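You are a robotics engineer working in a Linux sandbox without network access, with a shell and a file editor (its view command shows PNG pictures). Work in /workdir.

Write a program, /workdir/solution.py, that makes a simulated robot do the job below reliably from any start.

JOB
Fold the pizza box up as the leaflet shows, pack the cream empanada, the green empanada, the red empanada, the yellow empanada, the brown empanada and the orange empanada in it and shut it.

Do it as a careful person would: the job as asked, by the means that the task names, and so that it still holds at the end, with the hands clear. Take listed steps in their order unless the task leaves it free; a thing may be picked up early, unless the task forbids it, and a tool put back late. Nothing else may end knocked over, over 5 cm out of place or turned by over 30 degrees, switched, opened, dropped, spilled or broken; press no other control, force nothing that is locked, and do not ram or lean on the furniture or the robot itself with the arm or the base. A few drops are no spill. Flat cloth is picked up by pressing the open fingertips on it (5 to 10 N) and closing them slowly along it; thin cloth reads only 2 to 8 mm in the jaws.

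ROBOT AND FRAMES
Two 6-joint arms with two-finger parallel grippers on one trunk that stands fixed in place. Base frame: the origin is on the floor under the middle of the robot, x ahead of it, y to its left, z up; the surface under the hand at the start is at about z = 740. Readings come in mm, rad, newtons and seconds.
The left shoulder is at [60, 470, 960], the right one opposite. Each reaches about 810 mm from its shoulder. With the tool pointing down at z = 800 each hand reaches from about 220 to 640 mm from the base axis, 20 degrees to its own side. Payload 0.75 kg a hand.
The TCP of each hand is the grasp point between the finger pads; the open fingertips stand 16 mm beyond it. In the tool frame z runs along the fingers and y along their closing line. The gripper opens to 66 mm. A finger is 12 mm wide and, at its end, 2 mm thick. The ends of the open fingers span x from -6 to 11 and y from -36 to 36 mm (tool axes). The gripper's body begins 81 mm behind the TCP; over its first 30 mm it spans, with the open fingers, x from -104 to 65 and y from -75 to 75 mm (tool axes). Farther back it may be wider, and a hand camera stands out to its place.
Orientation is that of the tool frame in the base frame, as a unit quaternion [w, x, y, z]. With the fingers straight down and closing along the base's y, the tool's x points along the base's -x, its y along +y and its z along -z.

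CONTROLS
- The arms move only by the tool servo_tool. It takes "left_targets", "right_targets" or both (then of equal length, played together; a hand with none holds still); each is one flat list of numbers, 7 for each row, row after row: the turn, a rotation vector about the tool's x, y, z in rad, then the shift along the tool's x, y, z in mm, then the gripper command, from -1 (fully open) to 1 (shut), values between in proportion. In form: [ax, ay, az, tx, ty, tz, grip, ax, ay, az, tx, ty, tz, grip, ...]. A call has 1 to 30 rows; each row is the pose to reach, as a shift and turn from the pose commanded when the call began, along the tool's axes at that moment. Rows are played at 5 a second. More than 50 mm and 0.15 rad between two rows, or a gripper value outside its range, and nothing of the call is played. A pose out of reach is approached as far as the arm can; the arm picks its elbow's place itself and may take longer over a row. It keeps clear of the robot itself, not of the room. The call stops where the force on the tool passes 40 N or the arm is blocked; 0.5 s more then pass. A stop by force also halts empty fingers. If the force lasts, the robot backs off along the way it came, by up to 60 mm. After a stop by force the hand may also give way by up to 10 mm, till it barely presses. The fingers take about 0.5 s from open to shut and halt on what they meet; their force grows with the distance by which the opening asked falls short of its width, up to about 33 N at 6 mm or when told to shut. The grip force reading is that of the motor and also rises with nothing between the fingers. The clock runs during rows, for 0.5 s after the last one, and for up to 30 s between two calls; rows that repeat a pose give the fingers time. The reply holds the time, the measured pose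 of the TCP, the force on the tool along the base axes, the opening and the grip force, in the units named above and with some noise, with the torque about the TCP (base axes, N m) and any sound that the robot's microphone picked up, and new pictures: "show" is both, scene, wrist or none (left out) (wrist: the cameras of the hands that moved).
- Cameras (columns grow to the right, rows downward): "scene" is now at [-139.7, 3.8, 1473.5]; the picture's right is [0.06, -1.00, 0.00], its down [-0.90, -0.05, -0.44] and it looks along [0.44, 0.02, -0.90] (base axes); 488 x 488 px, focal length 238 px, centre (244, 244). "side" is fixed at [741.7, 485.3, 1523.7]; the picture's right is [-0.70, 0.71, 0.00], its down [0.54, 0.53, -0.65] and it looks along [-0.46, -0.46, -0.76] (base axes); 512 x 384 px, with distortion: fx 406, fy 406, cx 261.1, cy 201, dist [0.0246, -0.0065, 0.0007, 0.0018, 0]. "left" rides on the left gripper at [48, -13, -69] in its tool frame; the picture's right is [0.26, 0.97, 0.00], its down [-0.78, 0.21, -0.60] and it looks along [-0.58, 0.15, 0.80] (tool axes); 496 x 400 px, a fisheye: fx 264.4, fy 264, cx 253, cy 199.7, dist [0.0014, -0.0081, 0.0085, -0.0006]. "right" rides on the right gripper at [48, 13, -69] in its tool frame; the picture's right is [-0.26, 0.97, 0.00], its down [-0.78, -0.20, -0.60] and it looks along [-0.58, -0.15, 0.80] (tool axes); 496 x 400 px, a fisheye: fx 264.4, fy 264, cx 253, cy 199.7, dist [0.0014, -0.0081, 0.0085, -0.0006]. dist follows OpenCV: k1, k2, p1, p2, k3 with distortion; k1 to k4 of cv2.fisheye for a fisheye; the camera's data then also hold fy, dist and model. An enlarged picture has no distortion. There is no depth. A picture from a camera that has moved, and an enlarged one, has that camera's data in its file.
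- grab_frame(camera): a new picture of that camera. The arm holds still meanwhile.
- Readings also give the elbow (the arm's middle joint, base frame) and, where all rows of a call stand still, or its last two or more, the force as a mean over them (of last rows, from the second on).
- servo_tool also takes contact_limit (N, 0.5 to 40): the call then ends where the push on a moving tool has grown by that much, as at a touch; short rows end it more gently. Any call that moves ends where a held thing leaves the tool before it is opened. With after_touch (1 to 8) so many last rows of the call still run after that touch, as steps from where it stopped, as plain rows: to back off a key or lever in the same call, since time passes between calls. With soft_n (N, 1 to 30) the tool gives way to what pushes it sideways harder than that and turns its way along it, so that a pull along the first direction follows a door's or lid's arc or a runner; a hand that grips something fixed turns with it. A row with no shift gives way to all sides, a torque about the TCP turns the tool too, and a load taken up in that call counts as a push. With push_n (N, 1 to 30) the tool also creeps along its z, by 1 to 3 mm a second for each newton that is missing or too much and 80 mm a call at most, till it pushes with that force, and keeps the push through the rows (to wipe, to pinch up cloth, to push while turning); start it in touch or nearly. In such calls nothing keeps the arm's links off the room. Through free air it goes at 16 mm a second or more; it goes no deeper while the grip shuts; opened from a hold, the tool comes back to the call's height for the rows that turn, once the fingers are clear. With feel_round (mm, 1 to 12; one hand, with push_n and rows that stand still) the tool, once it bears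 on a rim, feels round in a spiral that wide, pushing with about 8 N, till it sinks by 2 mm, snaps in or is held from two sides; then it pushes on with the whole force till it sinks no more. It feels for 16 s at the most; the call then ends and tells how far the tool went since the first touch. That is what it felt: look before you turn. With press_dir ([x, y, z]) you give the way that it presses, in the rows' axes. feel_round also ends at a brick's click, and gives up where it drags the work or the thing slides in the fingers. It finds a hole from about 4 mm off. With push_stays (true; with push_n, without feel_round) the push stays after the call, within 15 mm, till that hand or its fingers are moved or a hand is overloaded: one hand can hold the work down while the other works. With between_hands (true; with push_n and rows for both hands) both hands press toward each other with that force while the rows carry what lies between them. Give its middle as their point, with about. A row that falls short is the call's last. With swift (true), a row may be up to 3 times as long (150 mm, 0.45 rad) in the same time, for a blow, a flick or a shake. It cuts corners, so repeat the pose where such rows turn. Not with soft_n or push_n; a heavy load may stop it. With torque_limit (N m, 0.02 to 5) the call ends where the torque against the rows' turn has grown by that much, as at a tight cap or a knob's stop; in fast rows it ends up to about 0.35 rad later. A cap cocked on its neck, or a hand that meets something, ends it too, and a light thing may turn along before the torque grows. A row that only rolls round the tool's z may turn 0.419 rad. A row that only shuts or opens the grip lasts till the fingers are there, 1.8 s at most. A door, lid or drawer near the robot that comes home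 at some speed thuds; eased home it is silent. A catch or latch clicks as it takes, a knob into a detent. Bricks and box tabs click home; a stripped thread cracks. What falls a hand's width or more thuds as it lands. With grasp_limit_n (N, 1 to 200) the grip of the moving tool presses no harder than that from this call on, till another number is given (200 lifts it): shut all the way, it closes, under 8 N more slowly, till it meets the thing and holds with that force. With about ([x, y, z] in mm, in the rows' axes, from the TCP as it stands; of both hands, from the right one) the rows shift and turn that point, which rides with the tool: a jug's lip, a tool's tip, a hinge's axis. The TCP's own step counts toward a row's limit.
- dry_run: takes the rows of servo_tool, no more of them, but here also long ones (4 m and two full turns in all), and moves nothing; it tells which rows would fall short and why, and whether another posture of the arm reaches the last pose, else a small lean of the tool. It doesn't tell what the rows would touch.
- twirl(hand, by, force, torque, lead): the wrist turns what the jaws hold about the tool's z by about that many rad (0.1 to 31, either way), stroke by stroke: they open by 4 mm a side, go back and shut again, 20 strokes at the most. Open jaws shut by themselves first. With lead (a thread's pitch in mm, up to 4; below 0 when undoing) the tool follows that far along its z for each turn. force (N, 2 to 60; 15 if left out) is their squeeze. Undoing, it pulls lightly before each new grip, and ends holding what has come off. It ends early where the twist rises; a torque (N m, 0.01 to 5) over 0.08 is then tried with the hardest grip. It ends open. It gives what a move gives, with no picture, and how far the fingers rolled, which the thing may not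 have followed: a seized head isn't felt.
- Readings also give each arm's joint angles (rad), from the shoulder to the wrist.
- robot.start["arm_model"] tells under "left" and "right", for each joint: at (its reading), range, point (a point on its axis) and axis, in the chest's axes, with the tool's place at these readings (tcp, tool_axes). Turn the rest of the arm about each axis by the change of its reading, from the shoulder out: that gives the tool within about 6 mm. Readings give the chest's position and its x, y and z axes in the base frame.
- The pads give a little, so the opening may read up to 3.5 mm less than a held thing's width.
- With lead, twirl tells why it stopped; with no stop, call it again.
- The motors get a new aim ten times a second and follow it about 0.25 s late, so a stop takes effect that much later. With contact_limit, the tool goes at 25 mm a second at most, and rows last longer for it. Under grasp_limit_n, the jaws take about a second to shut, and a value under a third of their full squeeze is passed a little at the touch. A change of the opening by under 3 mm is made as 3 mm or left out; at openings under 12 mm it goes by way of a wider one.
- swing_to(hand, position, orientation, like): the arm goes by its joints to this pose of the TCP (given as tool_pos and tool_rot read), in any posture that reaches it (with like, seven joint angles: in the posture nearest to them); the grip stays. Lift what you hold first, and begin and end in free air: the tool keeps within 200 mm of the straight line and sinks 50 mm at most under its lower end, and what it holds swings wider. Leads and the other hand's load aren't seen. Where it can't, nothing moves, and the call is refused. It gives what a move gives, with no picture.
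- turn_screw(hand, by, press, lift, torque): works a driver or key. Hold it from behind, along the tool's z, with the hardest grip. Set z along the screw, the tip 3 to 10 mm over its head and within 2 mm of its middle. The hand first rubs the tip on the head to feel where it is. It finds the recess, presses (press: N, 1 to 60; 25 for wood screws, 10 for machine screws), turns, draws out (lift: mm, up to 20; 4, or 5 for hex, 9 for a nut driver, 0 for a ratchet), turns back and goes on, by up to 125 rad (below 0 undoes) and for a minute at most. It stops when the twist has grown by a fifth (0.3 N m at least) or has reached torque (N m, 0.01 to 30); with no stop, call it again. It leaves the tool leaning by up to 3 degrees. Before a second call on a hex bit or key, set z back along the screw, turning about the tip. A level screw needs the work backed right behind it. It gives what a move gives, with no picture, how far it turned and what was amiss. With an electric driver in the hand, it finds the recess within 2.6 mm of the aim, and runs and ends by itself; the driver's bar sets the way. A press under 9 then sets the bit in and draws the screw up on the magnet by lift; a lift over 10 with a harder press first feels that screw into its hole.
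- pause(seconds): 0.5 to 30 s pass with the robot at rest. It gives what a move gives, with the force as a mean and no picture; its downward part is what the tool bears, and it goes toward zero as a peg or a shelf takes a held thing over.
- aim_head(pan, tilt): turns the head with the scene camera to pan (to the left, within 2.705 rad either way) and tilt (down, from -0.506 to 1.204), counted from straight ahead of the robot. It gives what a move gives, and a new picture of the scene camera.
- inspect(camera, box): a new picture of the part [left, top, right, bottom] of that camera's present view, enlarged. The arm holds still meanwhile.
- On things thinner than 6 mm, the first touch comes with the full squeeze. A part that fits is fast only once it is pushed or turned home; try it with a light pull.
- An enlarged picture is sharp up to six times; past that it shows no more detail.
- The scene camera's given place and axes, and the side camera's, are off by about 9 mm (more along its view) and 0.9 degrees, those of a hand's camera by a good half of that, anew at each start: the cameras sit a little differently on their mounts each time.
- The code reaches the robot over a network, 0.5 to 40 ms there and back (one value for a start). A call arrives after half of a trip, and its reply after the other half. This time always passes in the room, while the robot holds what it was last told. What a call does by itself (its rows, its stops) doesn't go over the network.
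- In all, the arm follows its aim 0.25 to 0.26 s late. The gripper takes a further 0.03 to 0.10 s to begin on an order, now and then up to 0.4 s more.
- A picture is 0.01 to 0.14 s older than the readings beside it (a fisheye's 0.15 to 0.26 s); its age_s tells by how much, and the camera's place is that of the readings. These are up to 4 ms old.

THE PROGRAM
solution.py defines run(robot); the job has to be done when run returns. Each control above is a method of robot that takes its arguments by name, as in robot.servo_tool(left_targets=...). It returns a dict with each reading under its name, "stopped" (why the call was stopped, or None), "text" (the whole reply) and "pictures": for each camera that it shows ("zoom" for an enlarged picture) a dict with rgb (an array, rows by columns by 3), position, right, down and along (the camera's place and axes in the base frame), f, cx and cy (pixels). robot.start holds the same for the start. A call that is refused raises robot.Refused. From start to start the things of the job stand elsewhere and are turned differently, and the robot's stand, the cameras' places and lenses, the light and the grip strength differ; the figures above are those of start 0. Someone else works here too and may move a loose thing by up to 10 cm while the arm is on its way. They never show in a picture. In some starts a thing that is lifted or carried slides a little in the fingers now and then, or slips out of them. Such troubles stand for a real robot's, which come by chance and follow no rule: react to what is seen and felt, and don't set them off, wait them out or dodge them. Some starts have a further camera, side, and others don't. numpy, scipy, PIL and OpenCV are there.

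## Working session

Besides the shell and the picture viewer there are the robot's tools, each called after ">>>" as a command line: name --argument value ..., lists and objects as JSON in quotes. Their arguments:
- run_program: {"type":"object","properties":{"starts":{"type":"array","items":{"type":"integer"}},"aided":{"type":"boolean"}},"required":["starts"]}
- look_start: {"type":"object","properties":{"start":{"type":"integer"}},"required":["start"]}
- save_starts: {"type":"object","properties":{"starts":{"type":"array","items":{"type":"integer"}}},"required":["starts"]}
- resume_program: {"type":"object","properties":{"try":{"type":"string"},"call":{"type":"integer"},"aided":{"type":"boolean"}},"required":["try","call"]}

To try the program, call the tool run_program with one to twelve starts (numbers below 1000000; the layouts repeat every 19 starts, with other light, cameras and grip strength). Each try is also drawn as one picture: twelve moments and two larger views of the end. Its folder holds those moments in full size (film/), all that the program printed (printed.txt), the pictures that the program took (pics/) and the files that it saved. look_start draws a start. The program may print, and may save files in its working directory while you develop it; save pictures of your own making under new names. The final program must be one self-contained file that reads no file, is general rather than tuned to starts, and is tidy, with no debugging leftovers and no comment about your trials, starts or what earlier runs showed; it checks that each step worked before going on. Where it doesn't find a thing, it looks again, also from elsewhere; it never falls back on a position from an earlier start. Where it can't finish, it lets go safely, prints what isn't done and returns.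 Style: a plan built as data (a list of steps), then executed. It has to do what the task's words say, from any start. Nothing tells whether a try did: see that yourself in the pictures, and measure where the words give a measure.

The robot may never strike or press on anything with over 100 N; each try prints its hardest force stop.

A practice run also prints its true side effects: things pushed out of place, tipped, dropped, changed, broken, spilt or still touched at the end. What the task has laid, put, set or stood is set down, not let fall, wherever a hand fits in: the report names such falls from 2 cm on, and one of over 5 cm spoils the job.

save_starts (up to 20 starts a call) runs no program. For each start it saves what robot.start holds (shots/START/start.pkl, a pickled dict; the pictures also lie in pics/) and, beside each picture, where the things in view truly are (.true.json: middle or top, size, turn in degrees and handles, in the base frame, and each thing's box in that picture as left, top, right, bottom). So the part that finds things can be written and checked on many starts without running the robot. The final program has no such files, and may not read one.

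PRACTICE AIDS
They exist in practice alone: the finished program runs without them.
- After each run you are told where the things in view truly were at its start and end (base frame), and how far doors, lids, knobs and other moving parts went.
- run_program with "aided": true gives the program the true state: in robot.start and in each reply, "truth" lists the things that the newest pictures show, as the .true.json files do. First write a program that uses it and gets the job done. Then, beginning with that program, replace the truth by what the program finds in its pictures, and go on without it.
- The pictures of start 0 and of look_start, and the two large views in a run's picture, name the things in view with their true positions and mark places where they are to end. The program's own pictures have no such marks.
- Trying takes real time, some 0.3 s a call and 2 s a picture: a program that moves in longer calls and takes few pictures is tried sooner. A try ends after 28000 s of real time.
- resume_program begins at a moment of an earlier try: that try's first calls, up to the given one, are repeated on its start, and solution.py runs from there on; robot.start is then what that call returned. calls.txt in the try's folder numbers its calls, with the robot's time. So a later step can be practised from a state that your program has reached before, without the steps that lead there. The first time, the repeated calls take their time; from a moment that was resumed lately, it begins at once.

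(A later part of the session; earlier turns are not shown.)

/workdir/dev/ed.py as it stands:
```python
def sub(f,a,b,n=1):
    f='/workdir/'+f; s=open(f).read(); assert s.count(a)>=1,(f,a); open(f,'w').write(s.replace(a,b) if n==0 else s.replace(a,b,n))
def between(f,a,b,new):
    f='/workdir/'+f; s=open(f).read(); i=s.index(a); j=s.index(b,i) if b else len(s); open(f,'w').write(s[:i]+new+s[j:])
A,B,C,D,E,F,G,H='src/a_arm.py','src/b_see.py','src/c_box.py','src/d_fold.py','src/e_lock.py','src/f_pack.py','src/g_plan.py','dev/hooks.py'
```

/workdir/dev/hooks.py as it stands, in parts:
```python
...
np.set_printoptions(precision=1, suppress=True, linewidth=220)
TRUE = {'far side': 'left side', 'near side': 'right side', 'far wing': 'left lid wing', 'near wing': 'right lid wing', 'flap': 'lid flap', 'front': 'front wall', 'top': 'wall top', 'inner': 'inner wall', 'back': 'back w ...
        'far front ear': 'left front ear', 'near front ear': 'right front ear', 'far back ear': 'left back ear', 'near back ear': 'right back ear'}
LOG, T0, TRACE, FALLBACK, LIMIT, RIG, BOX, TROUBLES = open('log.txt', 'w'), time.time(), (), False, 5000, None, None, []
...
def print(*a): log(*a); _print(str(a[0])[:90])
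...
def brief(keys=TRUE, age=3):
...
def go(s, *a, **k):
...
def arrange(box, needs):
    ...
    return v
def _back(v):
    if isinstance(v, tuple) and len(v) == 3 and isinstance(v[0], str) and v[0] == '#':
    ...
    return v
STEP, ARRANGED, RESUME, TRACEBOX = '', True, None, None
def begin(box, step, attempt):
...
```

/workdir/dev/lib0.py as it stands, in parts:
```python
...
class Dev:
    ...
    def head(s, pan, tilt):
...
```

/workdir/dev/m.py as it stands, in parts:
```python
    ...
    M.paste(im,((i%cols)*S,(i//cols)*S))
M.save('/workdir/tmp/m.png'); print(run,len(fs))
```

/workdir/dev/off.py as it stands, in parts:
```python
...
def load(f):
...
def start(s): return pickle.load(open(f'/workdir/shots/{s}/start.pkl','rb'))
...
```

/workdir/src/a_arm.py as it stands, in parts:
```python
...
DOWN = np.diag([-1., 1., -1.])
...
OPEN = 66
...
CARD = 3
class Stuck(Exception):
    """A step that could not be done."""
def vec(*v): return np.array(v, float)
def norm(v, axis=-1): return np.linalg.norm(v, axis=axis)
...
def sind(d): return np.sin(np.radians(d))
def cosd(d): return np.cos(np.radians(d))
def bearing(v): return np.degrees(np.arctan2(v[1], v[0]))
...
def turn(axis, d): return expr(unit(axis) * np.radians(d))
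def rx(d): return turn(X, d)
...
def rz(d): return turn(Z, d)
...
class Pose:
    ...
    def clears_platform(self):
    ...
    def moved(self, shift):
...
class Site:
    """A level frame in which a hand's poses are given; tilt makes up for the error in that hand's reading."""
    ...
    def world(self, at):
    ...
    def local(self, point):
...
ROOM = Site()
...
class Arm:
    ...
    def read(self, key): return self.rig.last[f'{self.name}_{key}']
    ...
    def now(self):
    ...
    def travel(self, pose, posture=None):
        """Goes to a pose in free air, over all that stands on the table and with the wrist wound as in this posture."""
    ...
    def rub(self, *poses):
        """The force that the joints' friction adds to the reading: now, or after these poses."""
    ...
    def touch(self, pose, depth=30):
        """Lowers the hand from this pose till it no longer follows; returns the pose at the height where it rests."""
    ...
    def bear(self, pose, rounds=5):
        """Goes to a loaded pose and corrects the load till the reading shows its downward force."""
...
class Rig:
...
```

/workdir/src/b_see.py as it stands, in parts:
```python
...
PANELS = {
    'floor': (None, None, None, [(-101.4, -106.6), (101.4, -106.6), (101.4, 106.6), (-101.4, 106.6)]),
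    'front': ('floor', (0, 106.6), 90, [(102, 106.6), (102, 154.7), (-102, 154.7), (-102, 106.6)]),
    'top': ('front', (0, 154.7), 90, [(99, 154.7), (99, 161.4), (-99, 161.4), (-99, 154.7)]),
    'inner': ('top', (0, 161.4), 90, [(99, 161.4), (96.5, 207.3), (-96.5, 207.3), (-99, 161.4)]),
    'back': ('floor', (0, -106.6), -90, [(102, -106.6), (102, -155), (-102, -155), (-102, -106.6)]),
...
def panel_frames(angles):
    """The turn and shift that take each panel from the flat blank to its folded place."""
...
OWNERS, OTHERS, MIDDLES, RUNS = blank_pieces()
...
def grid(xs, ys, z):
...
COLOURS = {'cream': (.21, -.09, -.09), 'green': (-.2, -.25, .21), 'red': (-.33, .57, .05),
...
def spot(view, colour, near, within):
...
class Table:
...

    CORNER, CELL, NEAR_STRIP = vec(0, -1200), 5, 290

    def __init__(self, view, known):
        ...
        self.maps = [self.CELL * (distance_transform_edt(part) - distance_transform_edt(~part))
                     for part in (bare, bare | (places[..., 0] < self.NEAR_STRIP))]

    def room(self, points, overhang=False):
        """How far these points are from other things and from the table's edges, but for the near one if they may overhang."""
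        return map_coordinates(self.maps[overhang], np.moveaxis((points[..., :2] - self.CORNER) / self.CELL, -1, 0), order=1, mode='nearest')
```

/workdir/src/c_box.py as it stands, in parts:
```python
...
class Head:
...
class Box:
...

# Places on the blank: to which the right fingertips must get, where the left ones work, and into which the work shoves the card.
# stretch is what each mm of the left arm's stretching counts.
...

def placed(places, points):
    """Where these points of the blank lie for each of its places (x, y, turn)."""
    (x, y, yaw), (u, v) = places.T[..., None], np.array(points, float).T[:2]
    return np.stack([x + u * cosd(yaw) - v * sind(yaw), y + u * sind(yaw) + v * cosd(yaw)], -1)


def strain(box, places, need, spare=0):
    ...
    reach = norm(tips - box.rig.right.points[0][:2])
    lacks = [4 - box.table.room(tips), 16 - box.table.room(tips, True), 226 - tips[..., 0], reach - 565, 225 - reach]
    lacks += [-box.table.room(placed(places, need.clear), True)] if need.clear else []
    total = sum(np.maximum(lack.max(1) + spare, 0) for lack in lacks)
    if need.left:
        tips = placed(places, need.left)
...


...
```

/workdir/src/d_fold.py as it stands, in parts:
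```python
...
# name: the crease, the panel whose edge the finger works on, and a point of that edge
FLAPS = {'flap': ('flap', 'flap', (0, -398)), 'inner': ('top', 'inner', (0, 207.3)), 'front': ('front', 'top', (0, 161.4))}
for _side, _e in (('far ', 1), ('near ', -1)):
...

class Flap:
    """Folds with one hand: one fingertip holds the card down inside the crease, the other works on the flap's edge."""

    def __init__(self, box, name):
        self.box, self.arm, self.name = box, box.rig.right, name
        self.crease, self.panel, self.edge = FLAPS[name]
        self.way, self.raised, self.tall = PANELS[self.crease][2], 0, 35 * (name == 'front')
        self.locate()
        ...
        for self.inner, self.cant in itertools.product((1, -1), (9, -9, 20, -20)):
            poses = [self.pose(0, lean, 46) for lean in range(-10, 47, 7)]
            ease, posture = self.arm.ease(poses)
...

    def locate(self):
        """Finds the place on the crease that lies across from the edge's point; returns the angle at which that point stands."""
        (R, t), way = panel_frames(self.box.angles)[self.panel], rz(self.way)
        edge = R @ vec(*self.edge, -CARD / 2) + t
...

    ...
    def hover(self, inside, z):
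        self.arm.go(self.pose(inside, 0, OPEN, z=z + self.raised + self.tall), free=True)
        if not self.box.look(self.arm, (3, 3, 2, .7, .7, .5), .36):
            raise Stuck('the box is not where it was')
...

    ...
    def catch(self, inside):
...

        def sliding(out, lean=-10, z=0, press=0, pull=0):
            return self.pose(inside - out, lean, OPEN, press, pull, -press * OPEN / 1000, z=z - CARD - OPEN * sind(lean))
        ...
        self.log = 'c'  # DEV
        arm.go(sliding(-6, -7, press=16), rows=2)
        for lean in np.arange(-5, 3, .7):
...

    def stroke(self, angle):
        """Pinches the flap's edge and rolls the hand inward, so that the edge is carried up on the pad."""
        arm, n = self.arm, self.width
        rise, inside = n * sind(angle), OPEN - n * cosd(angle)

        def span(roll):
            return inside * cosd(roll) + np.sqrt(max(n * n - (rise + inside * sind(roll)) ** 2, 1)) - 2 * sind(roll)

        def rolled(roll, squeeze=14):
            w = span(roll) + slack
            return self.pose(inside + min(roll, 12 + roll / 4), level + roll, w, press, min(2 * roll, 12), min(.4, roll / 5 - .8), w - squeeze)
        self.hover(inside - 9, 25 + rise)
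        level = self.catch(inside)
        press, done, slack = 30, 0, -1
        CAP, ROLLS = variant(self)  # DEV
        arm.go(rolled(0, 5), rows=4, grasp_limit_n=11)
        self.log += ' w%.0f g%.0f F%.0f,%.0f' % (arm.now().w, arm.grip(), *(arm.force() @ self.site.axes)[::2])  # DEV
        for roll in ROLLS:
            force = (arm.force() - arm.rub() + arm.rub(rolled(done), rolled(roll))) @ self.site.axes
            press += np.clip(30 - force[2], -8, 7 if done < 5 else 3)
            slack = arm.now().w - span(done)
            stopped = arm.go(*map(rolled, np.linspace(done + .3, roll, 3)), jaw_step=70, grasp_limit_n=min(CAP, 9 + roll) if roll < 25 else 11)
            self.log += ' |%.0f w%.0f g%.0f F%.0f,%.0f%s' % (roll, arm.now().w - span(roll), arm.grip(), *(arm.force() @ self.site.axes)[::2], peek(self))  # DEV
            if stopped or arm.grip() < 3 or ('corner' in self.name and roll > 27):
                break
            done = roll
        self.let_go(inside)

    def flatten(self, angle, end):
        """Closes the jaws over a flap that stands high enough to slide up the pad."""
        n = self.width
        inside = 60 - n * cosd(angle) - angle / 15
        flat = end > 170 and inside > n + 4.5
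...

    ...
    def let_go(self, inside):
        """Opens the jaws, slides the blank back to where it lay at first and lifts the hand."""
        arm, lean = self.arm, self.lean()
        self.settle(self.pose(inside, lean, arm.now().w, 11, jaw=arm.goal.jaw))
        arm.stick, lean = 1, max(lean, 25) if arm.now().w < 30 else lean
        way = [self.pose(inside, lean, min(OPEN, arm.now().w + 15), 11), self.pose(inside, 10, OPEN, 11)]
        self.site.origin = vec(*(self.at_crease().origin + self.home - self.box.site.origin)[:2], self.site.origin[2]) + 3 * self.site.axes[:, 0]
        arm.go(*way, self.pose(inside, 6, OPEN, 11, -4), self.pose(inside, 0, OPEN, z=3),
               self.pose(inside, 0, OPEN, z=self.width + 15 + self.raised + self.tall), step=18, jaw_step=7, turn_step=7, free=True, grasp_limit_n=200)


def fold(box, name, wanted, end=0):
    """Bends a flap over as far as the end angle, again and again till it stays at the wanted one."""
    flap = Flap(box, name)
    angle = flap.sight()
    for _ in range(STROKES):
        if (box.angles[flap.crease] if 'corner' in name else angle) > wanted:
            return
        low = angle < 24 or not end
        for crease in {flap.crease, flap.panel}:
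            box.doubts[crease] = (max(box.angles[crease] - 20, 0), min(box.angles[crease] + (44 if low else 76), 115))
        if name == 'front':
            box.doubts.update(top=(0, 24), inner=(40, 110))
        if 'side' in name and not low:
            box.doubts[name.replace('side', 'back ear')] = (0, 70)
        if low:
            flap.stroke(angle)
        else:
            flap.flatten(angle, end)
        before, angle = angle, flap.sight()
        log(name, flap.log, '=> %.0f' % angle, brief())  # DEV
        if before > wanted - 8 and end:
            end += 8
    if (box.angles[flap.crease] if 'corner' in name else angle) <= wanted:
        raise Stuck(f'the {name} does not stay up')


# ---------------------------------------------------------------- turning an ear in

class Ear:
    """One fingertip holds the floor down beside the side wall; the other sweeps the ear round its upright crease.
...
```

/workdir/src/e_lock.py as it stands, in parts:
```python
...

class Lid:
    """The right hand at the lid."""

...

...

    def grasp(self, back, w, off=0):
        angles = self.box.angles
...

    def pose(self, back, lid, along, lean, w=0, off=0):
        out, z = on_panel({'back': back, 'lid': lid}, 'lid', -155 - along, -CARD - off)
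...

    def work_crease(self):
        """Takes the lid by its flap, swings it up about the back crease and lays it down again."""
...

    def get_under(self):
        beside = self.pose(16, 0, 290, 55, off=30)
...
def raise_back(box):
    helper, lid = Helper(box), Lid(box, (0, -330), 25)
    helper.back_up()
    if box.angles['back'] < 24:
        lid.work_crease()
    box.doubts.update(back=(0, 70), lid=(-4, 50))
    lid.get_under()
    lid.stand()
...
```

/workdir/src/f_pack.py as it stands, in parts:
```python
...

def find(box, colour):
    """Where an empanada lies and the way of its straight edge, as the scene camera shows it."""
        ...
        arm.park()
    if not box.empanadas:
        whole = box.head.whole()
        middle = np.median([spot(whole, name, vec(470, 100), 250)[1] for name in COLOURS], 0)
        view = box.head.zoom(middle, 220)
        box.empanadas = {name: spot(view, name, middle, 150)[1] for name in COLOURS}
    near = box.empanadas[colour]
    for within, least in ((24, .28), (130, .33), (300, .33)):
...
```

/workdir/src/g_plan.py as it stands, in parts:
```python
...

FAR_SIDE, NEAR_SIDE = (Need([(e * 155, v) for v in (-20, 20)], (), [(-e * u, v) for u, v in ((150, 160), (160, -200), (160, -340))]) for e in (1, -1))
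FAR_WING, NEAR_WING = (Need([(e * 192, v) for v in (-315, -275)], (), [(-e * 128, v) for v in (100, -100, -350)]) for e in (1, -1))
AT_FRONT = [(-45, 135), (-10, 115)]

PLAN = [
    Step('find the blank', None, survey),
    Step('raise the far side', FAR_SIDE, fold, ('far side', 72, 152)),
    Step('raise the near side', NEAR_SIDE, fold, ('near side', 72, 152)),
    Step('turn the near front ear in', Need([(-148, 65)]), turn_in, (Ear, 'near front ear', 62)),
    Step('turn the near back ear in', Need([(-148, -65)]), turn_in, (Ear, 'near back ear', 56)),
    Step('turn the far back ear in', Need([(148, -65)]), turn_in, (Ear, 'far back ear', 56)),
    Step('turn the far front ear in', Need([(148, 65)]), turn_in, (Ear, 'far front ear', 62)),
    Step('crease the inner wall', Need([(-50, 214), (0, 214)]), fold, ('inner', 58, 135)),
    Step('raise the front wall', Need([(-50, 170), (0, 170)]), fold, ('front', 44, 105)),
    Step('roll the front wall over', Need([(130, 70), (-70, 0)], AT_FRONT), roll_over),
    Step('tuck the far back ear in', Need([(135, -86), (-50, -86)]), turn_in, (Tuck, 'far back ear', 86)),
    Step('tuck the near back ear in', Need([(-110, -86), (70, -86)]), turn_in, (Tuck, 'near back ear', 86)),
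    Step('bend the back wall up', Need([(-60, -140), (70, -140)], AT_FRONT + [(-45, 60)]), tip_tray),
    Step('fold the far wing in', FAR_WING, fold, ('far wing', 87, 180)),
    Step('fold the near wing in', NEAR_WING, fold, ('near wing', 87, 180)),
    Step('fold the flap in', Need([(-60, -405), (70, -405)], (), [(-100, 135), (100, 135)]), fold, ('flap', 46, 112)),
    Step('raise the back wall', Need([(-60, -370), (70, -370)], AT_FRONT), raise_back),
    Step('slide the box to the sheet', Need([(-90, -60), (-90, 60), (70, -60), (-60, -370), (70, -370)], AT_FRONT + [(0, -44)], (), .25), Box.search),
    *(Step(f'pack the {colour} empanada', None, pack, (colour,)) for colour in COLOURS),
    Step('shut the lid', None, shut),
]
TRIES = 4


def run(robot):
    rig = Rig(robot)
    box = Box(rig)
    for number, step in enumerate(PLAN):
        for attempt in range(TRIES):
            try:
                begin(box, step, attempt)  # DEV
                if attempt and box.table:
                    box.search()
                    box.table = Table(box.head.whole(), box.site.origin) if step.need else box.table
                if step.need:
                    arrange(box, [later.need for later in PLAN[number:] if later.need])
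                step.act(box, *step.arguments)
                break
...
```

```bash
cd /workdir && cp -r src old/src4 && python3 - <<'E'
exec(open('dev/ed.py').read())
sub(D,"FLAPS = {'flap': ('flap', 'flap', (0, -398)), 'inner': ('top', 'inner', (0, 207.3)), 'front'","FLAPS = {'inner': ('inner', 'inner', (0, 207.3)), 'front'")
sub(D,"self.way, self.raised, self.tall = PANELS[self.crease][2], 0, 35 * (name == 'front')","self.way, self.tall = PANELS[self.crease][2], 35 * (name == 'front')\n        self.raised = 200 * sind(box.angles['back']) * ('wing' in name)")
sub(D,"panel_frames(self.box.angles)[self.panel], rz(self.way)","panel_frames({**self.box.angles, 'back': 0, 'lid': 0})[self.panel], rz(self.way)")
sub(D,"(3, 3, 2, .7, .7, .5), .36)","(3, 3, 2, .7, .7, .5), .32)")
between(D,"    def stroke(self, angle):","    def flatten(",'''    def stroke(self, angle):
        """Pinches the flap's edge and rolls the hand inward, so that the edge is carried up on the pad.

        A stiff crease needs more push on the edge than one fingertip's friction gives, so the blank is dragged along as well."""
        arm, n = self.arm, self.width
        rise, inside = n * sind(angle), OPEN - n * cosd(angle)
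        push, grip, dragged = (20, 10, 4) if 'ear' in self.panel.split() and self.panel == self.crease else (26, 14, 13) if angle > 8 else (29, 15, 17)

        def span(roll):
            return inside * cosd(roll) + np.sqrt(max(n * n - (rise + inside * sind(roll)) ** 2, 1)) - 2 * sind(roll)

        def rolled(roll, squeeze=14):
            w = span(roll) + slack
            return self.pose(inside + min(roll, dragged), level + roll, w, press, min(2 * roll, .7 * dragged),
                             min(dragged / 20 - .4, roll / 5 - .8), w - squeeze)
        self.hover(inside - 9, 25 + rise)
        level = self.catch(inside)
        press, done, slack = 30, 0, -1
        arm.go(rolled(0, 5), rows=4, grasp_limit_n=min(grip, 11))
        self.log += ' w%.0f g%.0f F%.0f,%.0f' % (arm.now().w, arm.grip(), *(arm.force() @ self.site.axes)[::2])  # DEV
        for roll in (4, 10, 19, 30, 44)[:4 if 'corner' in self.name else 5]:
            force = (arm.force() - arm.rub() + arm.rub(rolled(done), rolled(roll))) @ self.site.axes
            press += np.clip(push - 2 * (roll > 25) - force[2], -8, 7 if done < 5 else 3)
            slack = arm.now().w - span(done)
            stopped = arm.go(*map(rolled, np.linspace(done + .3, roll, 3)), jaw_step=70, grasp_limit_n=min(grip, 9 + roll if roll < 25 else 11))
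            self.log += ' |%.0f w%.0f g%.0f F%.0f,%.0f' % (roll, arm.now().w - span(roll), arm.grip(), *(arm.force() @ self.site.axes)[::2])  # DEV
            if stopped or arm.grip() < 3:
                break
            done = roll
        self.let_go(inside)

''')
sub(D,"if 'ear' in self.panel.split() and self.panel == self.crease else","if self.name.endswith(' ear') else")
between(D,"        arm, lean = self.arm, self.lean()\n        self.settle","        self.site.origin = vec(*(self.at_crease()",'''        arm, lean, w = self.arm, self.lean(), self.arm.now().w
        self.settle(self.pose(inside, lean, w, 7))
        arm.go(arm.goal, rows=2)
        arm.stick, lean = 1, max(lean, 25) if w < 30 else lean
        way = [self.pose(inside, lean, min(OPEN, w + 15), 10), self.pose(inside, 10, OPEN, 12)]
''')
sub(D,"self.pose(inside, 6, OPEN, 11, -4)","self.pose(inside, 6, OPEN, 12, -4)")
between(D,"def fold(box, name","\n\n# ---------------------------------------------------------------- turning an ear",'''def fold(box, name, wanted, end=0):
    """Bends a flap over as far as the end angle, again and again till it stays at the wanted one."""
    flap = Flap(box, name)
    angle = flap.sight()
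    for _ in range(6):
        if box.angles[flap.crease] > wanted:
            return
        low = angle < 22 or not end
        for crease in {flap.crease, flap.panel}:
            box.doubts[crease] = (max(box.angles[crease] - 20, 0), min(box.angles[crease] + (44 if low else 76), 115))
        if name == 'front':
            box.doubts.update(top=(0, 24), inner=(40, 110))
        if 'side' in name and not low:
            box.doubts[name.replace('side', 'back ear')] = (0, 70)
        if low:
            flap.stroke(angle)
        else:
            flap.flatten(angle, end)
        before, angle = angle, flap.sight()
        log(name, flap.log, '=> %.0f' % angle, brief())  # DEV
        if before > wanted - 8 and end:
            end += 8
    if box.angles[flap.crease] <= wanted:
        raise Stuck(f'the {name} does not stay up')
''')
between(E,"class Lid:","class Lid:",'''class Pinch:
    """The right hand takes a wing or the flap of the raised lid by its faces."""

    def __init__(self, box, name):
        self.box, self.arm, self.name, side = box, box.rig.right, name, np.sign(PANELS[name][1][0])
        self.edge, self.depth = (vec(137 * side, -310, -CARD / 2), -24 * side * X) if side else (vec(0, -398, -CARD / 2), 26 * Y)
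        self.site, choices = box.site_for(self.arm), []
        for skew, flip in itertools.product((30, 22, 38), (0, 180)):
            self.attitude = rz(skew * side) @ rx(90) @ DOWN @ rz(flip)
            poses = [self.pose(0, 60, 55), *(self.pose(angle, CARD) for angle in range(40, 121, 20))]
            ease, posture = self.arm.ease(poses)
            blocked = not all(pose.clears_platform() for pose in poses)
            choices.append((min(ease, .25) - abs(skew - 30) / 200 + .1 * poses[3].R[2, 0] - .3 * blocked, self.attitude, posture))
        ease, self.attitude, self.posture = max(choices, key=first)
        self.ease = ease  # DEV
        if ease < -.4:
            raise Stuck(f'the {name} is out of reach')

    def sight(self):
        self.box.doubt('back', 6, 6)
        upright = self.pose(80, OPEN)
        R = turn(np.cross(upright.R[:, 2], -Z), np.degrees(np.arccos(-upright.R[2, 2])) / 2) @ upright.R
        self.site = self.box.sight(self.arm, (self.edge[0], -340), R, self.posture, 200)
        return self.box.angles[self.name]

    def pose(self, angle, w, off=0, back=None):
        """Over a low flap the hand is kept steeper than the card, so that it clears the table."""
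        angles = {**self.box.angles, 'back': back or self.box.angles['back']}
        (R, t), (Q, _) = (panel_frames({**angles, self.name: fold})[self.name] for fold in (angle, max(angle, 38)))
        at = R @ self.edge + t + Q @ (self.depth - off * self.attitude[:, 2] + Z * max(38 - angle, 0) / 3)
        return self.site.pose(at, Q @ self.attitude, w, jaw=0 if w == CARD else w)

    def take(self):
        angle = self.box.angles[self.name]
        w = 60 if angle < 30 else 38
        self.arm.go(self.pose(angle, w, 55).moved(Z * 50), self.pose(angle, w, 55), free=True)
        self.arm.go(self.pose(angle, w), step=14, free=True)
        self.arm.go(*[self.pose(max(angle, 38), CARD)] * 2, rows=4)
        if self.arm.now().w < .8:
            raise Stuck(f'the fingers have missed the {self.name}')

    def let_go(self, angle, back=None):
        self.arm.go(self.pose(angle, 26, 0, back), self.pose(angle, 26, 70, back), rows=3, free=True)

    def bend(self, end):
        self.take()
        self.log = 'w%.1f g%.0f' % (self.arm.now().w, self.arm.grip())  # DEV
        self.arm.go(*(self.pose(angle, CARD) for angle in np.linspace(max(self.box.angles[self.name], 38), end, 9)))
        self.log += ' to %.0f w%.1f g%.0f F%s' % (end, self.arm.now().w, self.arm.grip(), np.round(self.arm.force()))  # DEV
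        self.arm.go(*(self.pose(angle, CARD) for angle in np.linspace(end, end / 2, 5)), turn_step=8)
        self.let_go(end / 2)

    def swing_lid(self):
        """Swings the lid up about the back crease and lays it down again."""
        angle = max(self.box.angles[self.name], 38)
        self.take()
        for backs, step in ((np.linspace(self.box.angles['back'], 80, 9), 14), (np.linspace(70, 26, 5), 20)):
            self.arm.go(*(self.pose(min(angle, 120 - back), CARD, 0, back) for back in backs), step=step)
        self.let_go(angle, 26)


def bend(box, name, wanted, end):
    pinch = Pinch(box, name)
    angle = pinch.sight()
    for more in (0, 10, 20):
        if angle > wanted:
            return
        box.doubts[name] = (0, 90)
        pinch.bend(end + more)
        angle = pinch.sight()
        log(name, pinch.log, '=> %.0f' % angle, brief())  # DEV
    if angle <= wanted:
        raise Stuck(f'the {name} does not stay bent')


''')
between(E,"    def grasp(self, back, w, off=0):","    def pose(self, back, lid, along","")
between(E,"    def work_crease(self):","    def get_under(","")
sub(E,"""    helper, lid = Helper(box), Lid(box, (0, -330), 25)
    helper.back_up()
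    if box.angles['back'] < 24:
        lid.work_crease()
    box.doubts.update(back=(0, 70), lid=(-4, 50))
""","""    helper, lid = Helper(box), Lid(box, (0, -330), 25)
    helper.back_up()
    box.doubts.update(back=(0, 70), lid=(-4, 50))
    if box.angles['back'] < 24:
        Pinch(box, 'flap').swing_lid()
""")
sub(E,"for skew, flip in itertools.product((30, 22, 38), (0, 180)):","for skew, flip in itertools.product((30, 22, 38), (0, 180 * side)):")
sub(B,"CORNER, CELL, NEAR_STRIP = vec(0, -1200), 5, 290","CORNER, CELL, NEAR_STRIP, RIGHT_STRIP = vec(0, -1200), 5, 290, -620")
sub(B,"(places[..., 0] < self.NEAR_STRIP))]","(places[..., 0] < self.NEAR_STRIP) | (places[..., 1] < self.RIGHT_STRIP))]")
sub(B,"but for the near one if","but for the near and the right one if")
E
cat > dev/off2.py <<'E'
import glob,pickle,types
exec(''.join(open(f).read() for f in sorted(glob.glob('/workdir/src/[a-y]_*.py'))))
np.set_printoptions(precision=1, suppress=True, linewidth=220)
def log(*a): print(*a)
robot=types.SimpleNamespace(start=pickle.load(open('/workdir/shots/0/start.pkl','rb')))
rig=Rig(robot); box=object.__new__(Box); box.rig=rig; box.angles=dict.fromkeys(PANELS,0); box.doubts={}
E
python3 - <<'E'
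exec(open('/workdir/dev/off2.py').read())
box.angles['back']=14
for name in ('far wing','near wing','flap'):
    print(name)
    for y in (-100,-180,-260,-340,-420):
        row=''
        for x in (300,340,380,420,460,500):
            box.site=Site(vec(x,y,743))
            try:
                p=Pinch(box,name); row+=' %5.2f/%2.0f%s'%(p.ease,abs(bearing(p.attitude[:,2])-90),'u' if p.pose(80,3).R[2,0]>0 else 'd')
            except Stuck: row+='     --   '
        print(y,row)
E
```

```text
far wing
-100   0.32/30u  0.32/30u  0.26/22u  0.11/22u     --        --   
-180   0.32/30u  0.30/30u  0.15/22u -0.09/22u     --        --   
-260   0.28/30u  0.13/30u -0.15/22u     --        --        --   
-340  -0.00/22u     --        --        --        --        --   
-420      --        --        --        --        --        --   
near wing
-100  -0.01/22u  0.02/30u  0.02/30u  0.32/30u  0.32/30u  0.32/30u
-180   0.02/30u  0.02/30u  0.02/30u  0.32/30u  0.32/30u  0.32/30u
-260   0.02/30u  0.02/30u  0.02/30u  0.32/30u  0.32/30u  0.32/30u
-340   0.02/30u  0.02/30u  0.02/30u  0.32/30u  0.32/30u  0.32/30u
-420   0.02/30u  0.02/30u  0.02/30u  0.32/30u  0.30/30u  0.19/38u
flap
-100   0.25/ 0d  0.25/ 0d  0.25/ 0d  0.25/ 0d  0.25/ 0d  0.25/ 0d
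-180   0.25/ 0d  0.25/ 0d  0.25/ 0d  0.25/ 0d  0.25/ 0d  0.25/ 0d
-260   0.25/ 0d  0.25/ 0d  0.25/ 0d  0.25/ 0d  0.25/ 0d  0.25/ 0d
-340   0.25/ 0d  0.25/ 0d  0.25/ 0d  0.25/ 0d  0.25/ 0d  0.06/ 0d
-420   0.25/ 0d  0.25/ 0d  0.21/ 0d -0.06/ 0d     --        --   
```

```bash
cd /workdir && python3 - <<'E'
exec(open('dev/ed.py').read())
between(C,"# Places on the blank:","\n\n\ndef placed",'''# Places on the blank: to which the right hand must get, where the left one works, into which the work shoves the card,
# and under which there must be table. stretch is what each mm of the left arm's stretching counts.
Need = collections.namedtuple('Need', 'right left clear firm stretch', defaults=[(), (), (), .04])''')
sub(C,"lacks = [4 - box.table.room(tips), 16 -","lacks = [16 -")
sub(C,"    total = sum(np.maximum(lack.max(1) + spare, 0) for lack in lacks)\n    if need.left","    lacks += [4 - box.table.room(placed(places, need.firm))] if need.firm else []\n    total = sum(np.maximum(lack.max(1) + spare, 0) for lack in lacks)\n    if need.left")
between(G,"FAR_SIDE, NEAR_SIDE =","TRIES = 4",'''AT_FRONT = [(-45, 135), (-10, 115)]
AT_LID = [(-60, -370), (70, -370)]


def side_steps(side, e, beyond):
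    """The long crease is too stiff to start from flat, so the side is first lifted by its raised back ear."""
    need = Need([(e * beyond, 0), (e * beyond, -138)], clear=[(-e * u, v) for u, v in ((140, 160), (152, -200), (152, -340))],
                firm=[(e * 158, 0), (e * 158, -138), (e * 128, -170)])
    return [Step(f'lift the {side} back ear', need, fold, (f'{side} back ear', 12)),
            Step(f'start the {side} side', need, fold, (f'{side} corner', 9)),
            Step(f'raise the {side} side', need, fold, (f'{side} side', 70, 156))]


def wing_steps(side, e, wrist):
    flat = Need([(e * 180, v) for v in (-315, -275)], clear=[(-e * 128, v) for v in (100, -100, -350)], firm=[(e * 100, -295)])
    return [Step(f'bend the {side} wing up', Need([(e * 160, -310), wrist]), bend, (f'{side} wing', 28, 120)),
            Step(f'fold the {side} wing in', flat, fold, (f'{side} wing', 87, 180))]


PLAN = [
    Step('find the blank', None, survey),
    Step('draw the blank clear of the sheet', None, free_blank),
    *side_steps('far', 1, 158),
    *side_steps('near', -1, 172),
    Step('turn the near front ear in', Need([(-148, 65)]), turn_in, (Ear, 'near front ear', 62)),
    Step('turn the near back ear in', Need([(-148, -65)]), turn_in, (Ear, 'near back ear', 56)),
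    Step('turn the far back ear in', Need([(148, -65)]), turn_in, (Ear, 'far back ear', 56)),
    Step('turn the far front ear in', Need([(148, 65)]), turn_in, (Ear, 'far front ear', 62)),
    Step('crease the inner wall', Need([(-20, 218), (20, 218)]), fold, ('inner', 78, 169)),
    Step('raise the front wall', Need([(-20, 172), (20, 172)]), fold, ('front', 42, 105)),
    Step('roll the front wall over', Need([(130, 70), (-70, 0)], AT_FRONT), roll_over),
    Step('tuck the far back ear in', Need([(135, -86), (-50, -86)]), turn_in, (Tuck, 'far back ear', 86)),
    Step('tuck the near back ear in', Need([(-110, -86), (70, -86)]), turn_in, (Tuck, 'near back ear', 86)),
    Step('bend the back wall up', Need([(-60, -140), (70, -140)], AT_FRONT + [(-45, 60)]), tip_tray),
    *wing_steps('far', 1, (215, -465)),
    *wing_steps('near', -1, (-190, -400)),
    Step('fold the flap in', Need([*AT_LID, (0, -490)]), bend, ('flap', 46, 118)),
    Step('raise the back wall', Need(AT_LID, AT_FRONT), raise_back),
    Step('slide the box to the sheet', Need([(-90, -60), (-90, 60), (70, -60), *AT_LID], AT_FRONT + [(0, -44)], stretch=.25), Box.search),
    *(Step(f'pack the {colour} empanada', None, pack, (colour,)) for colour in COLOURS),
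    Step('shut the lid', None, shut),
]
''')
sub(F,'''    if not box.empanadas:
        whole = box.head.whole()
        middle = np.median([spot(whole, name, vec(470, 100), 250)[1] for name in COLOURS], 0)
        view = box.head.zoom(middle, 220)
        box.empanadas = {name: spot(view, name, middle, 150)[1] for name in COLOURS}
''','''    box.empanadas = box.empanadas or find_all(box)
''')
sub(F,'''def find(box, colour):''','''def find_all(box):
    whole = box.head.whole()
    middle = np.median([spot(whole, name, vec(470, 100), 250)[1] for name in COLOURS], 0)
    view = box.head.zoom(middle, 220)
    return {name: spot(view, name, middle, 150)[1] for name in COLOURS}


def free_blank(box):
    """If the sheet lies on the blank's end, the left hand holds it between the empanadas while the right one draws the blank out."""
    def covered():
        return -box.table.room(np.array([box.site.world((u, 207, 0)) for u in range(-96, 97, 12)]), True).min()
    arm, depth = box.rig.left, covered()
    if depth > 0:
        empanadas = np.array(list(find_all(box).values()))
        places = empanadas.mean(0) + grid(*[np.arange(-44, 45, 4)] * 2, 0).reshape(-1, 3)
        place = max(places, key=lambda at: norm(empanadas - at).min() + box.site.local(at)[1] / 10)
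        R = rx(-12) @ DOWN
        arm.travel(ROOM.pose(place + Z * 110, R, 0))
        arm.go(ROOM.pose(place + Z * 25, R, 0), free=True)
        arm.bear(arm.touch(ROOM.pose(place + Z * 6, R, 0, force=-12 * Z), 35))
        drag(box, box.site.world((0, -depth - 35, 0))[:2])
        arm.go(ROOM.pose(place + Z * 110, R, 0), free=True)
        box.search()
        box.table = Table(box.head.whole(), box.site.origin)
        if covered() > 0:
            raise Stuck('the sheet still lies on the blank')


def find(box, colour):''')
E
cat > dev/plansim.py <<'E'
exec(open('/workdir/dev/off2.py').read())
import sys
src=open('/workdir/dev/hooks.py').read(); exec(src[src.index('def _back'):src.index('STEP, ARRANGED, RESUME')])
def load(n):
    for run in sorted(glob.glob('/workdir/runs/1[1-9]*_start*'))[::-1]:
        if int(run.split('start')[-1])%19!=n: continue
        fs=sorted(glob.glob(run+'/state_*.pkl'),key=lambda f:int(f.split('_')[-1][:-4]))
        if not fs or not fs[0].endswith('_2.pkl'): continue
        for f in fs[:3]:
            st=_back(pickle.load(open(f,'rb'))[3])
            if st.get('table'): return st
def drag(box,to): box.site=Site(vec(*to,743),box.site.axes); OUT.append('d')
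def swivel(box,wall,yaw): box.site=Site(box.site.origin,rz(yaw)); OUT.append('s')
AFTER={'raise the far side':{'far side':74},'raise the near side':{'near side':74},'crease the inner':{'inner':84},'raise the front':{'front':47,'inner':70},'roll the':{'front':90,'top':90,'inner':90,'far side':90,'near side':90},'bend the back':{'back':14},'far wing':{'far wing':90},'near wing':{'near wing':90},'the flap':{'flap':55},'raise the back':{'back':33,'lid':10}}
for e in ('near front','near back','far front','far back'): AFTER['turn the '+e]={e+' ear':75}
for n in range(19):
    st=load(n)
    if not st: print(n,'none'); continue
    vars(box).update(st); box.angles=dict.fromkeys(PANELS,0); T=box.table
    P=grid(np.arange(0,1000,5),np.arange(-1200,700,5),0); part=(T.maps[0]>0)|(P[...,0]<T.NEAR_STRIP)|(P[...,1]<T.RIGHT_STRIP)
    T.maps[1]=5*(distance_transform_edt(part)-distance_transform_edt(~part))
    cov=-T.room(np.array([box.site.world((u,207,0)) for u in range(-96,97,12)]),True).min()
    line='%2d cov %3.0f '%(n,cov); moves=0
    for i,s in enumerate(PLAN):
        if s.need:
            OUT=[]
            try: arrange(box,[l.need for l in PLAN[i:] if l.need])
            except Stuck: OUT.append('STUCK')
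            here=vec(*box.site.origin[:2],bearing(box.site.axes[:,0]))[None]; a,b=strain(box,here,s.need._replace(stretch=0))[0],crowding(box,here)[0]; moves+=len(OUT)
            L=norm(placed(here,AT_FRONT)-(60,470)).max()
            if OUT or a+b>3 or s.need.left: line+=' %s:%s(%d,%d,%d)%s%s'%(''.join(w[0] for w in s.name.split() if w!='the'),''.join(OUT),*here[0],'!%d/%d'%(a,b) if a+b>3 else '','L%d'%L if s.need.left else '')
        for k,v in AFTER.items():
            if k in s.name: box.angles.update(v)
    print(line,'moves',moves)
E
python3 dev/plansim.py
```

```text
 0 cov -11  lnbe:d(428,-132,-8) tfbei:d(340,-236,-8) rfwo:(340,-236,-8)L656 tnbei:d(364,-220,-8) bbwu:(364,-220,-8)L653 bnwu:sd(420,-252,8) rbw:sd(356,-52,0)L497 sbts:(356,-52,0)L497 moves 7
 1 cov -108  lnbe:sd(452,-244,0) tffei:d(396,-268,0) rfwo:d(364,-212,0)L638 bbwu:(364,-212,0)L638 bnwu:d(476,-180,0) rbw:(476,-180,0)L671 sbts:d(356,-52,0)L497 moves 6
 2 cov -105  lfbe:d(436,-380,3) lnbe:d(460,-404,3) rfwo:d(372,-212,3)L639 bbwu:(372,-212,3)L639 bfwu:d(340,-204,3) bnwu:d(460,-172,3) rbw:(460,-172,3)L652 sbts:d(356,-140,3)L568 moves 6
 3 cov -75  lfbe:d(436,-340,9) rfwo:sd(364,-212,0)L638 bbwu:(364,-212,0)L638 bnwu:d(476,-180,0) rbw:(476,-180,0)L671 sbts:d(372,-44,0)L500 moves 5
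 4 cov -132  lnbe:d(420,-188,-1) tffei:d(348,-228,-1) rfwo:(348,-228,-1)L647 bbwu:(348,-228,-1)L647 bnwu:d(484,-196,-1) rbw:d(388,-36,-1)L505 sbts:(388,-36,-1)L505 moves 4
5 none
 6 cov -158  lnbe:sd(452,-372,4) tffei:d(428,-364,4) rfwo:d(356,-220,4)L639 bbwu:(356,-220,4)L639 bfwu:d(332,-212,4) bnwu:d(452,-156,4) rbw:(452,-156,4)L634 sbts:d(332,-156,4)L571 moves 7
7 none
 8 cov  35  lfbe:d(452,-444,-6) rfwo:d(396,-324,-6)L758 bbwu:(396,-324,-6)L758 bfwu:d(348,-308,-6) bnwu:d(476,-332,-6) rbw:sd(300,-292,0)L686 sbts:sd(356,-292,-4)L710 moves 8
9 none
10 cov -29  lfbe:d(364,-372,-21) lnbe:sd(452,-508,12) tffei:d(420,-500,12) rfwo:sd(348,-220,0)L638 bbwu:(348,-220,0)L638 bnwu:d(428,-388,0) rbw:d(356,-132,0)L564 sbts:sd(332,-132,4)L550 moves 10
11 none
12 cov -29  lfbe:d(436,-268,-13) lnbe:d(468,-260,-13) tffei:d(396,-300,-13) rfwo:sd(364,-212,0)L638 bbwu:(364,-212,0)L638 bnwu:d(476,-180,0) rbw:(476,-180,0)L671 sbts:sd(332,-140,4)L557 moves 8
13 cov -61  lnbe:sd(460,-260,-19)!0/38 sns:(460,-260,-19)!0/38 rns:(460,-260,-19)!0/38 tnfei:d(396,-276,-19) tffei:d(364,-276,-19) ciw:s(364,-276,0) rfwo:d(348,-220,0)L638 bbwu:(348,-220,0)L638 ffwi:d(292,-260,0) bnwu:sd(348,-380,12) rbw:sd(316,-236,0)L640 sbts:sd(332,-180,4)L593 moves 13
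14 none
15 none
16 none
17 none
18 none
```

```bash
cd /workdir && cat > dev/maps.py <<'E'
src=open('/workdir/dev/plansim.py').read(); exec(src[:src.index('def drag')])
tiles=[]
for n in range(19):
    st=load(n)
    if not st: continue
    vars(box).update(st); T=box.table
    im=np.zeros((200,380,3),np.uint8); im[T.maps[1]>0]=(90,60,60); im[T.maps[0]>0]=200
    for p in MIDDLES:
        i,j=((box.site.world(p)[:2]-T.CORNER)/5).astype(int); im[i,j]=(0,0,255)
    im=np.ascontiguousarray(im[20:190,40:340][::-1,::-1]); cv2.putText(im,str(n),(3,14),0,.5,(0,255,255)); tiles.append(im)
while len(tiles)%4: tiles.append(tiles[0]*0)
cv2.imwrite('/workdir/tmp/m.png',np.vstack([np.hstack(tiles[i:i+4]) for i in range(0,len(tiles),4)]))
E
python3 dev/maps.py
```

```text
(no output)
```

View /workdir/tmp/m.png

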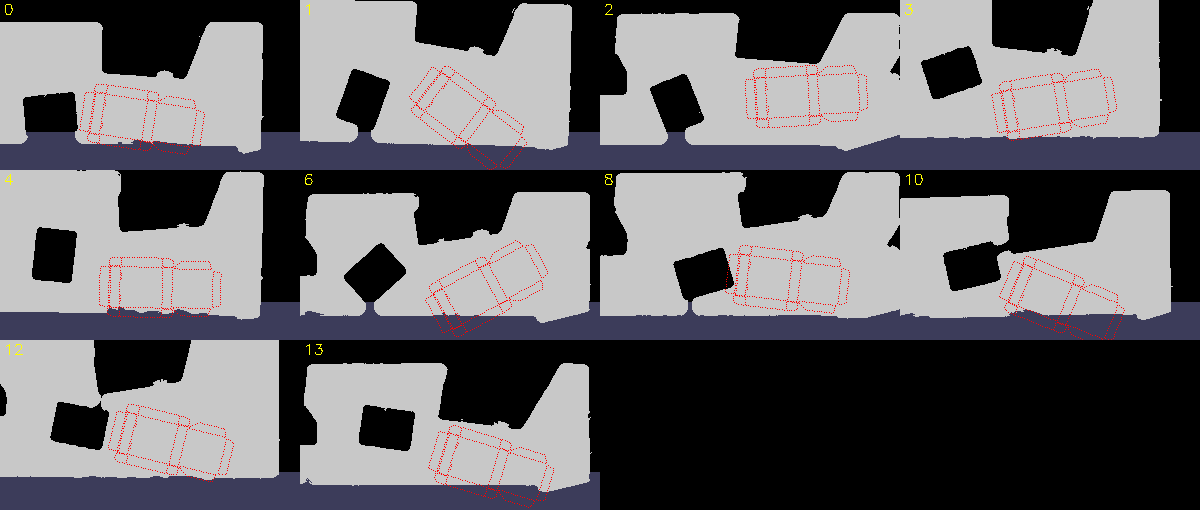

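```bash
cd /workdir && python3 - <<'E'
exec(open('dev/ed.py').read())
between(D,"FLAPS = {","\n\n\nclass Flap",'''FLAPS = {
    'far back ear': ('far back ear', 'far back ear', (128, -158)),
    'far corner': ('far side', 'far back ear', (148, -138)),
    'far side': ('far side', 'far side', (149, -20)),
    'near front ear': ('near front ear', 'near front ear', (-128, 163)),
    'near corner': ('near side', 'near front ear', (-148, 140)),
    'near side': ('near side', 'near side', (-149, 45)),
    'inner': ('inner', 'inner', (0, 207.3)),
    'front': ('front', 'top', (0, 161.4)),
    'far wing': ('far wing', 'far wing', (137, -295)),
    'near wing': ('near wing', 'near wing', (-137, -295)),
}''')
sub(D,"box.doubts[name.replace('side', 'back ear')] = (0, 70)","box.doubts[FLAPS[name.replace('side', 'corner')][1]] = (0, 70)")
between(G,"def side_steps","def wing_steps",'''def side_steps(side, end, beyond):
    """The long crease is too stiff to start from flat, so the side is first lifted by a raised ear."""
    ear, corner, edge = (vec(*FLAPS[f'{side} {part}'][2]) for part in (f'{end} ear', 'corner', 'side'))
    out = np.sign(edge) * (1, 0)
    need = Need([corner + beyond * out, edge + beyond * out], clear=[(-out[0] * u, v) for u, v in ((135, 160), (147, -200), (147, -340))],
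                firm=[corner + 9 * out, edge + 9 * out, ear * (1, 1.07)])
    return [Step(f'lift the {side} {end} ear', need, fold, (f'{side} {end} ear', 12)),
            Step(f'start the {side} side', need, fold, (f'{side} corner', 9)),
            Step(f'raise the {side} side', need, fold, (f'{side} side', 70, 156))]


''')
sub(G,"side_steps('far', 1, 158)","side_steps('far', 'back', 9)")
sub(G,"side_steps('near', -1, 172)","side_steps('near', 'front', 19)")
sub(D,"def sliding(out, lean=-10,","def sliding(out, lean=-8,")
sub(D,"sliding(-6, -7, press=16)","sliding(-6, -6.5, press=16)")
sub(D,"range(-10, 47, 7)","range(-8, 49, 7)")
E
python3 dev/plansim.py | grep -v none
```

```text
 0 cov -11  lnfe:d(396,-116,-8) tffei:d(316,-220,-8) rfwo:(316,-220,-8)L632 tnbei:d(364,-188,-8) bbwu:(364,-188,-8)L625 bnwu:sd(420,-252,8) rbw:sd(356,-52,0)L497 sbts:(356,-52,0)L497 moves 7
 1 cov -108  ciw:s(412,-269,0) rfwo:d(364,-212,0)L638 bbwu:(364,-212,0)L638 bnwu:d(476,-180,0) rbw:(476,-180,0)L671 sbts:d(356,-52,0)L497 moves 4
 2 cov -105  lfbe:d(444,-396,3) rfwo:d(356,-220,3)L639 bbwu:(356,-220,3)L639 bfwu:d(340,-204,3) bnwu:d(460,-172,3) rbw:(460,-172,3)L652 sbts:d(356,-140,3)L568 moves 5
 3 cov -75  lfbe:d(380,-196,9) lnfe:d(444,-188,9) tfbei:d(372,-228,9) rfwo:(372,-228,9)L651 bbwu:sd(348,-180,0)L602 bnwu:d(476,-148,0) rbw:(476,-148,0)L646 sbts:d(372,-44,0)L500 moves 7
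 4 cov -132  lnfe:d(420,-212,-1) tffei:d(380,-252,-1) rfwo:(380,-252,-1)L682 bbwu:d(348,-180,-1)L604 bnwu:d(484,-148,-1) rbw:(484,-148,-1)L653 sbts:d(388,-36,-1)L505 moves 5
 6 cov -158  lnfe:sd(404,-356,0) tnbei:d(420,-300,0) rfwo:d(364,-212,0)L638 bbwu:(364,-212,0)L638 bnwu:d(452,-292,0) rbw:d(356,-156,0)L585 sbts:sd(332,-156,4)L571 moves 8
 8 cov  35  lfbe:d(420,-388,-6) tnbei:d(452,-412,-6) rfwo:d(396,-324,-6)L758 bbwu:(396,-324,-6)L758 bfwu:d(348,-308,-6) bnwu:d(476,-332,-6) rbw:sd(300,-292,0)L686 sbts:sd(356,-292,-4)L710 moves 9
10 cov -29  lfbe:d(364,-372,-21) tnbei:sd(412,-524,0) rfwo:d(348,-220,0)L638 bbwu:(348,-220,0)L638 bnwu:d(428,-388,0) rbw:d(356,-132,0)L564 sbts:sd(332,-132,4)L550 moves 8
12 cov -29  tffei:d(388,-292,-13) rfwo:sd(348,-220,0)L638 bbwu:(348,-220,0)L638 bnwu:d(476,-188,0) rbw:(476,-188,0)L678 sbts:sd(332,-140,4)L557 moves 6
13 cov -61  lnfe:d(388,-292,-16) tffei:d(364,-292,-16) rfwo:sd(348,-220,0)L638 bbwu:(348,-220,0)L638 ffwi:d(292,-260,0) bnwu:sd(348,-380,12) rbw:sd(316,-236,0)L640 sbts:sd(332,-180,4)L593 moves 11
```

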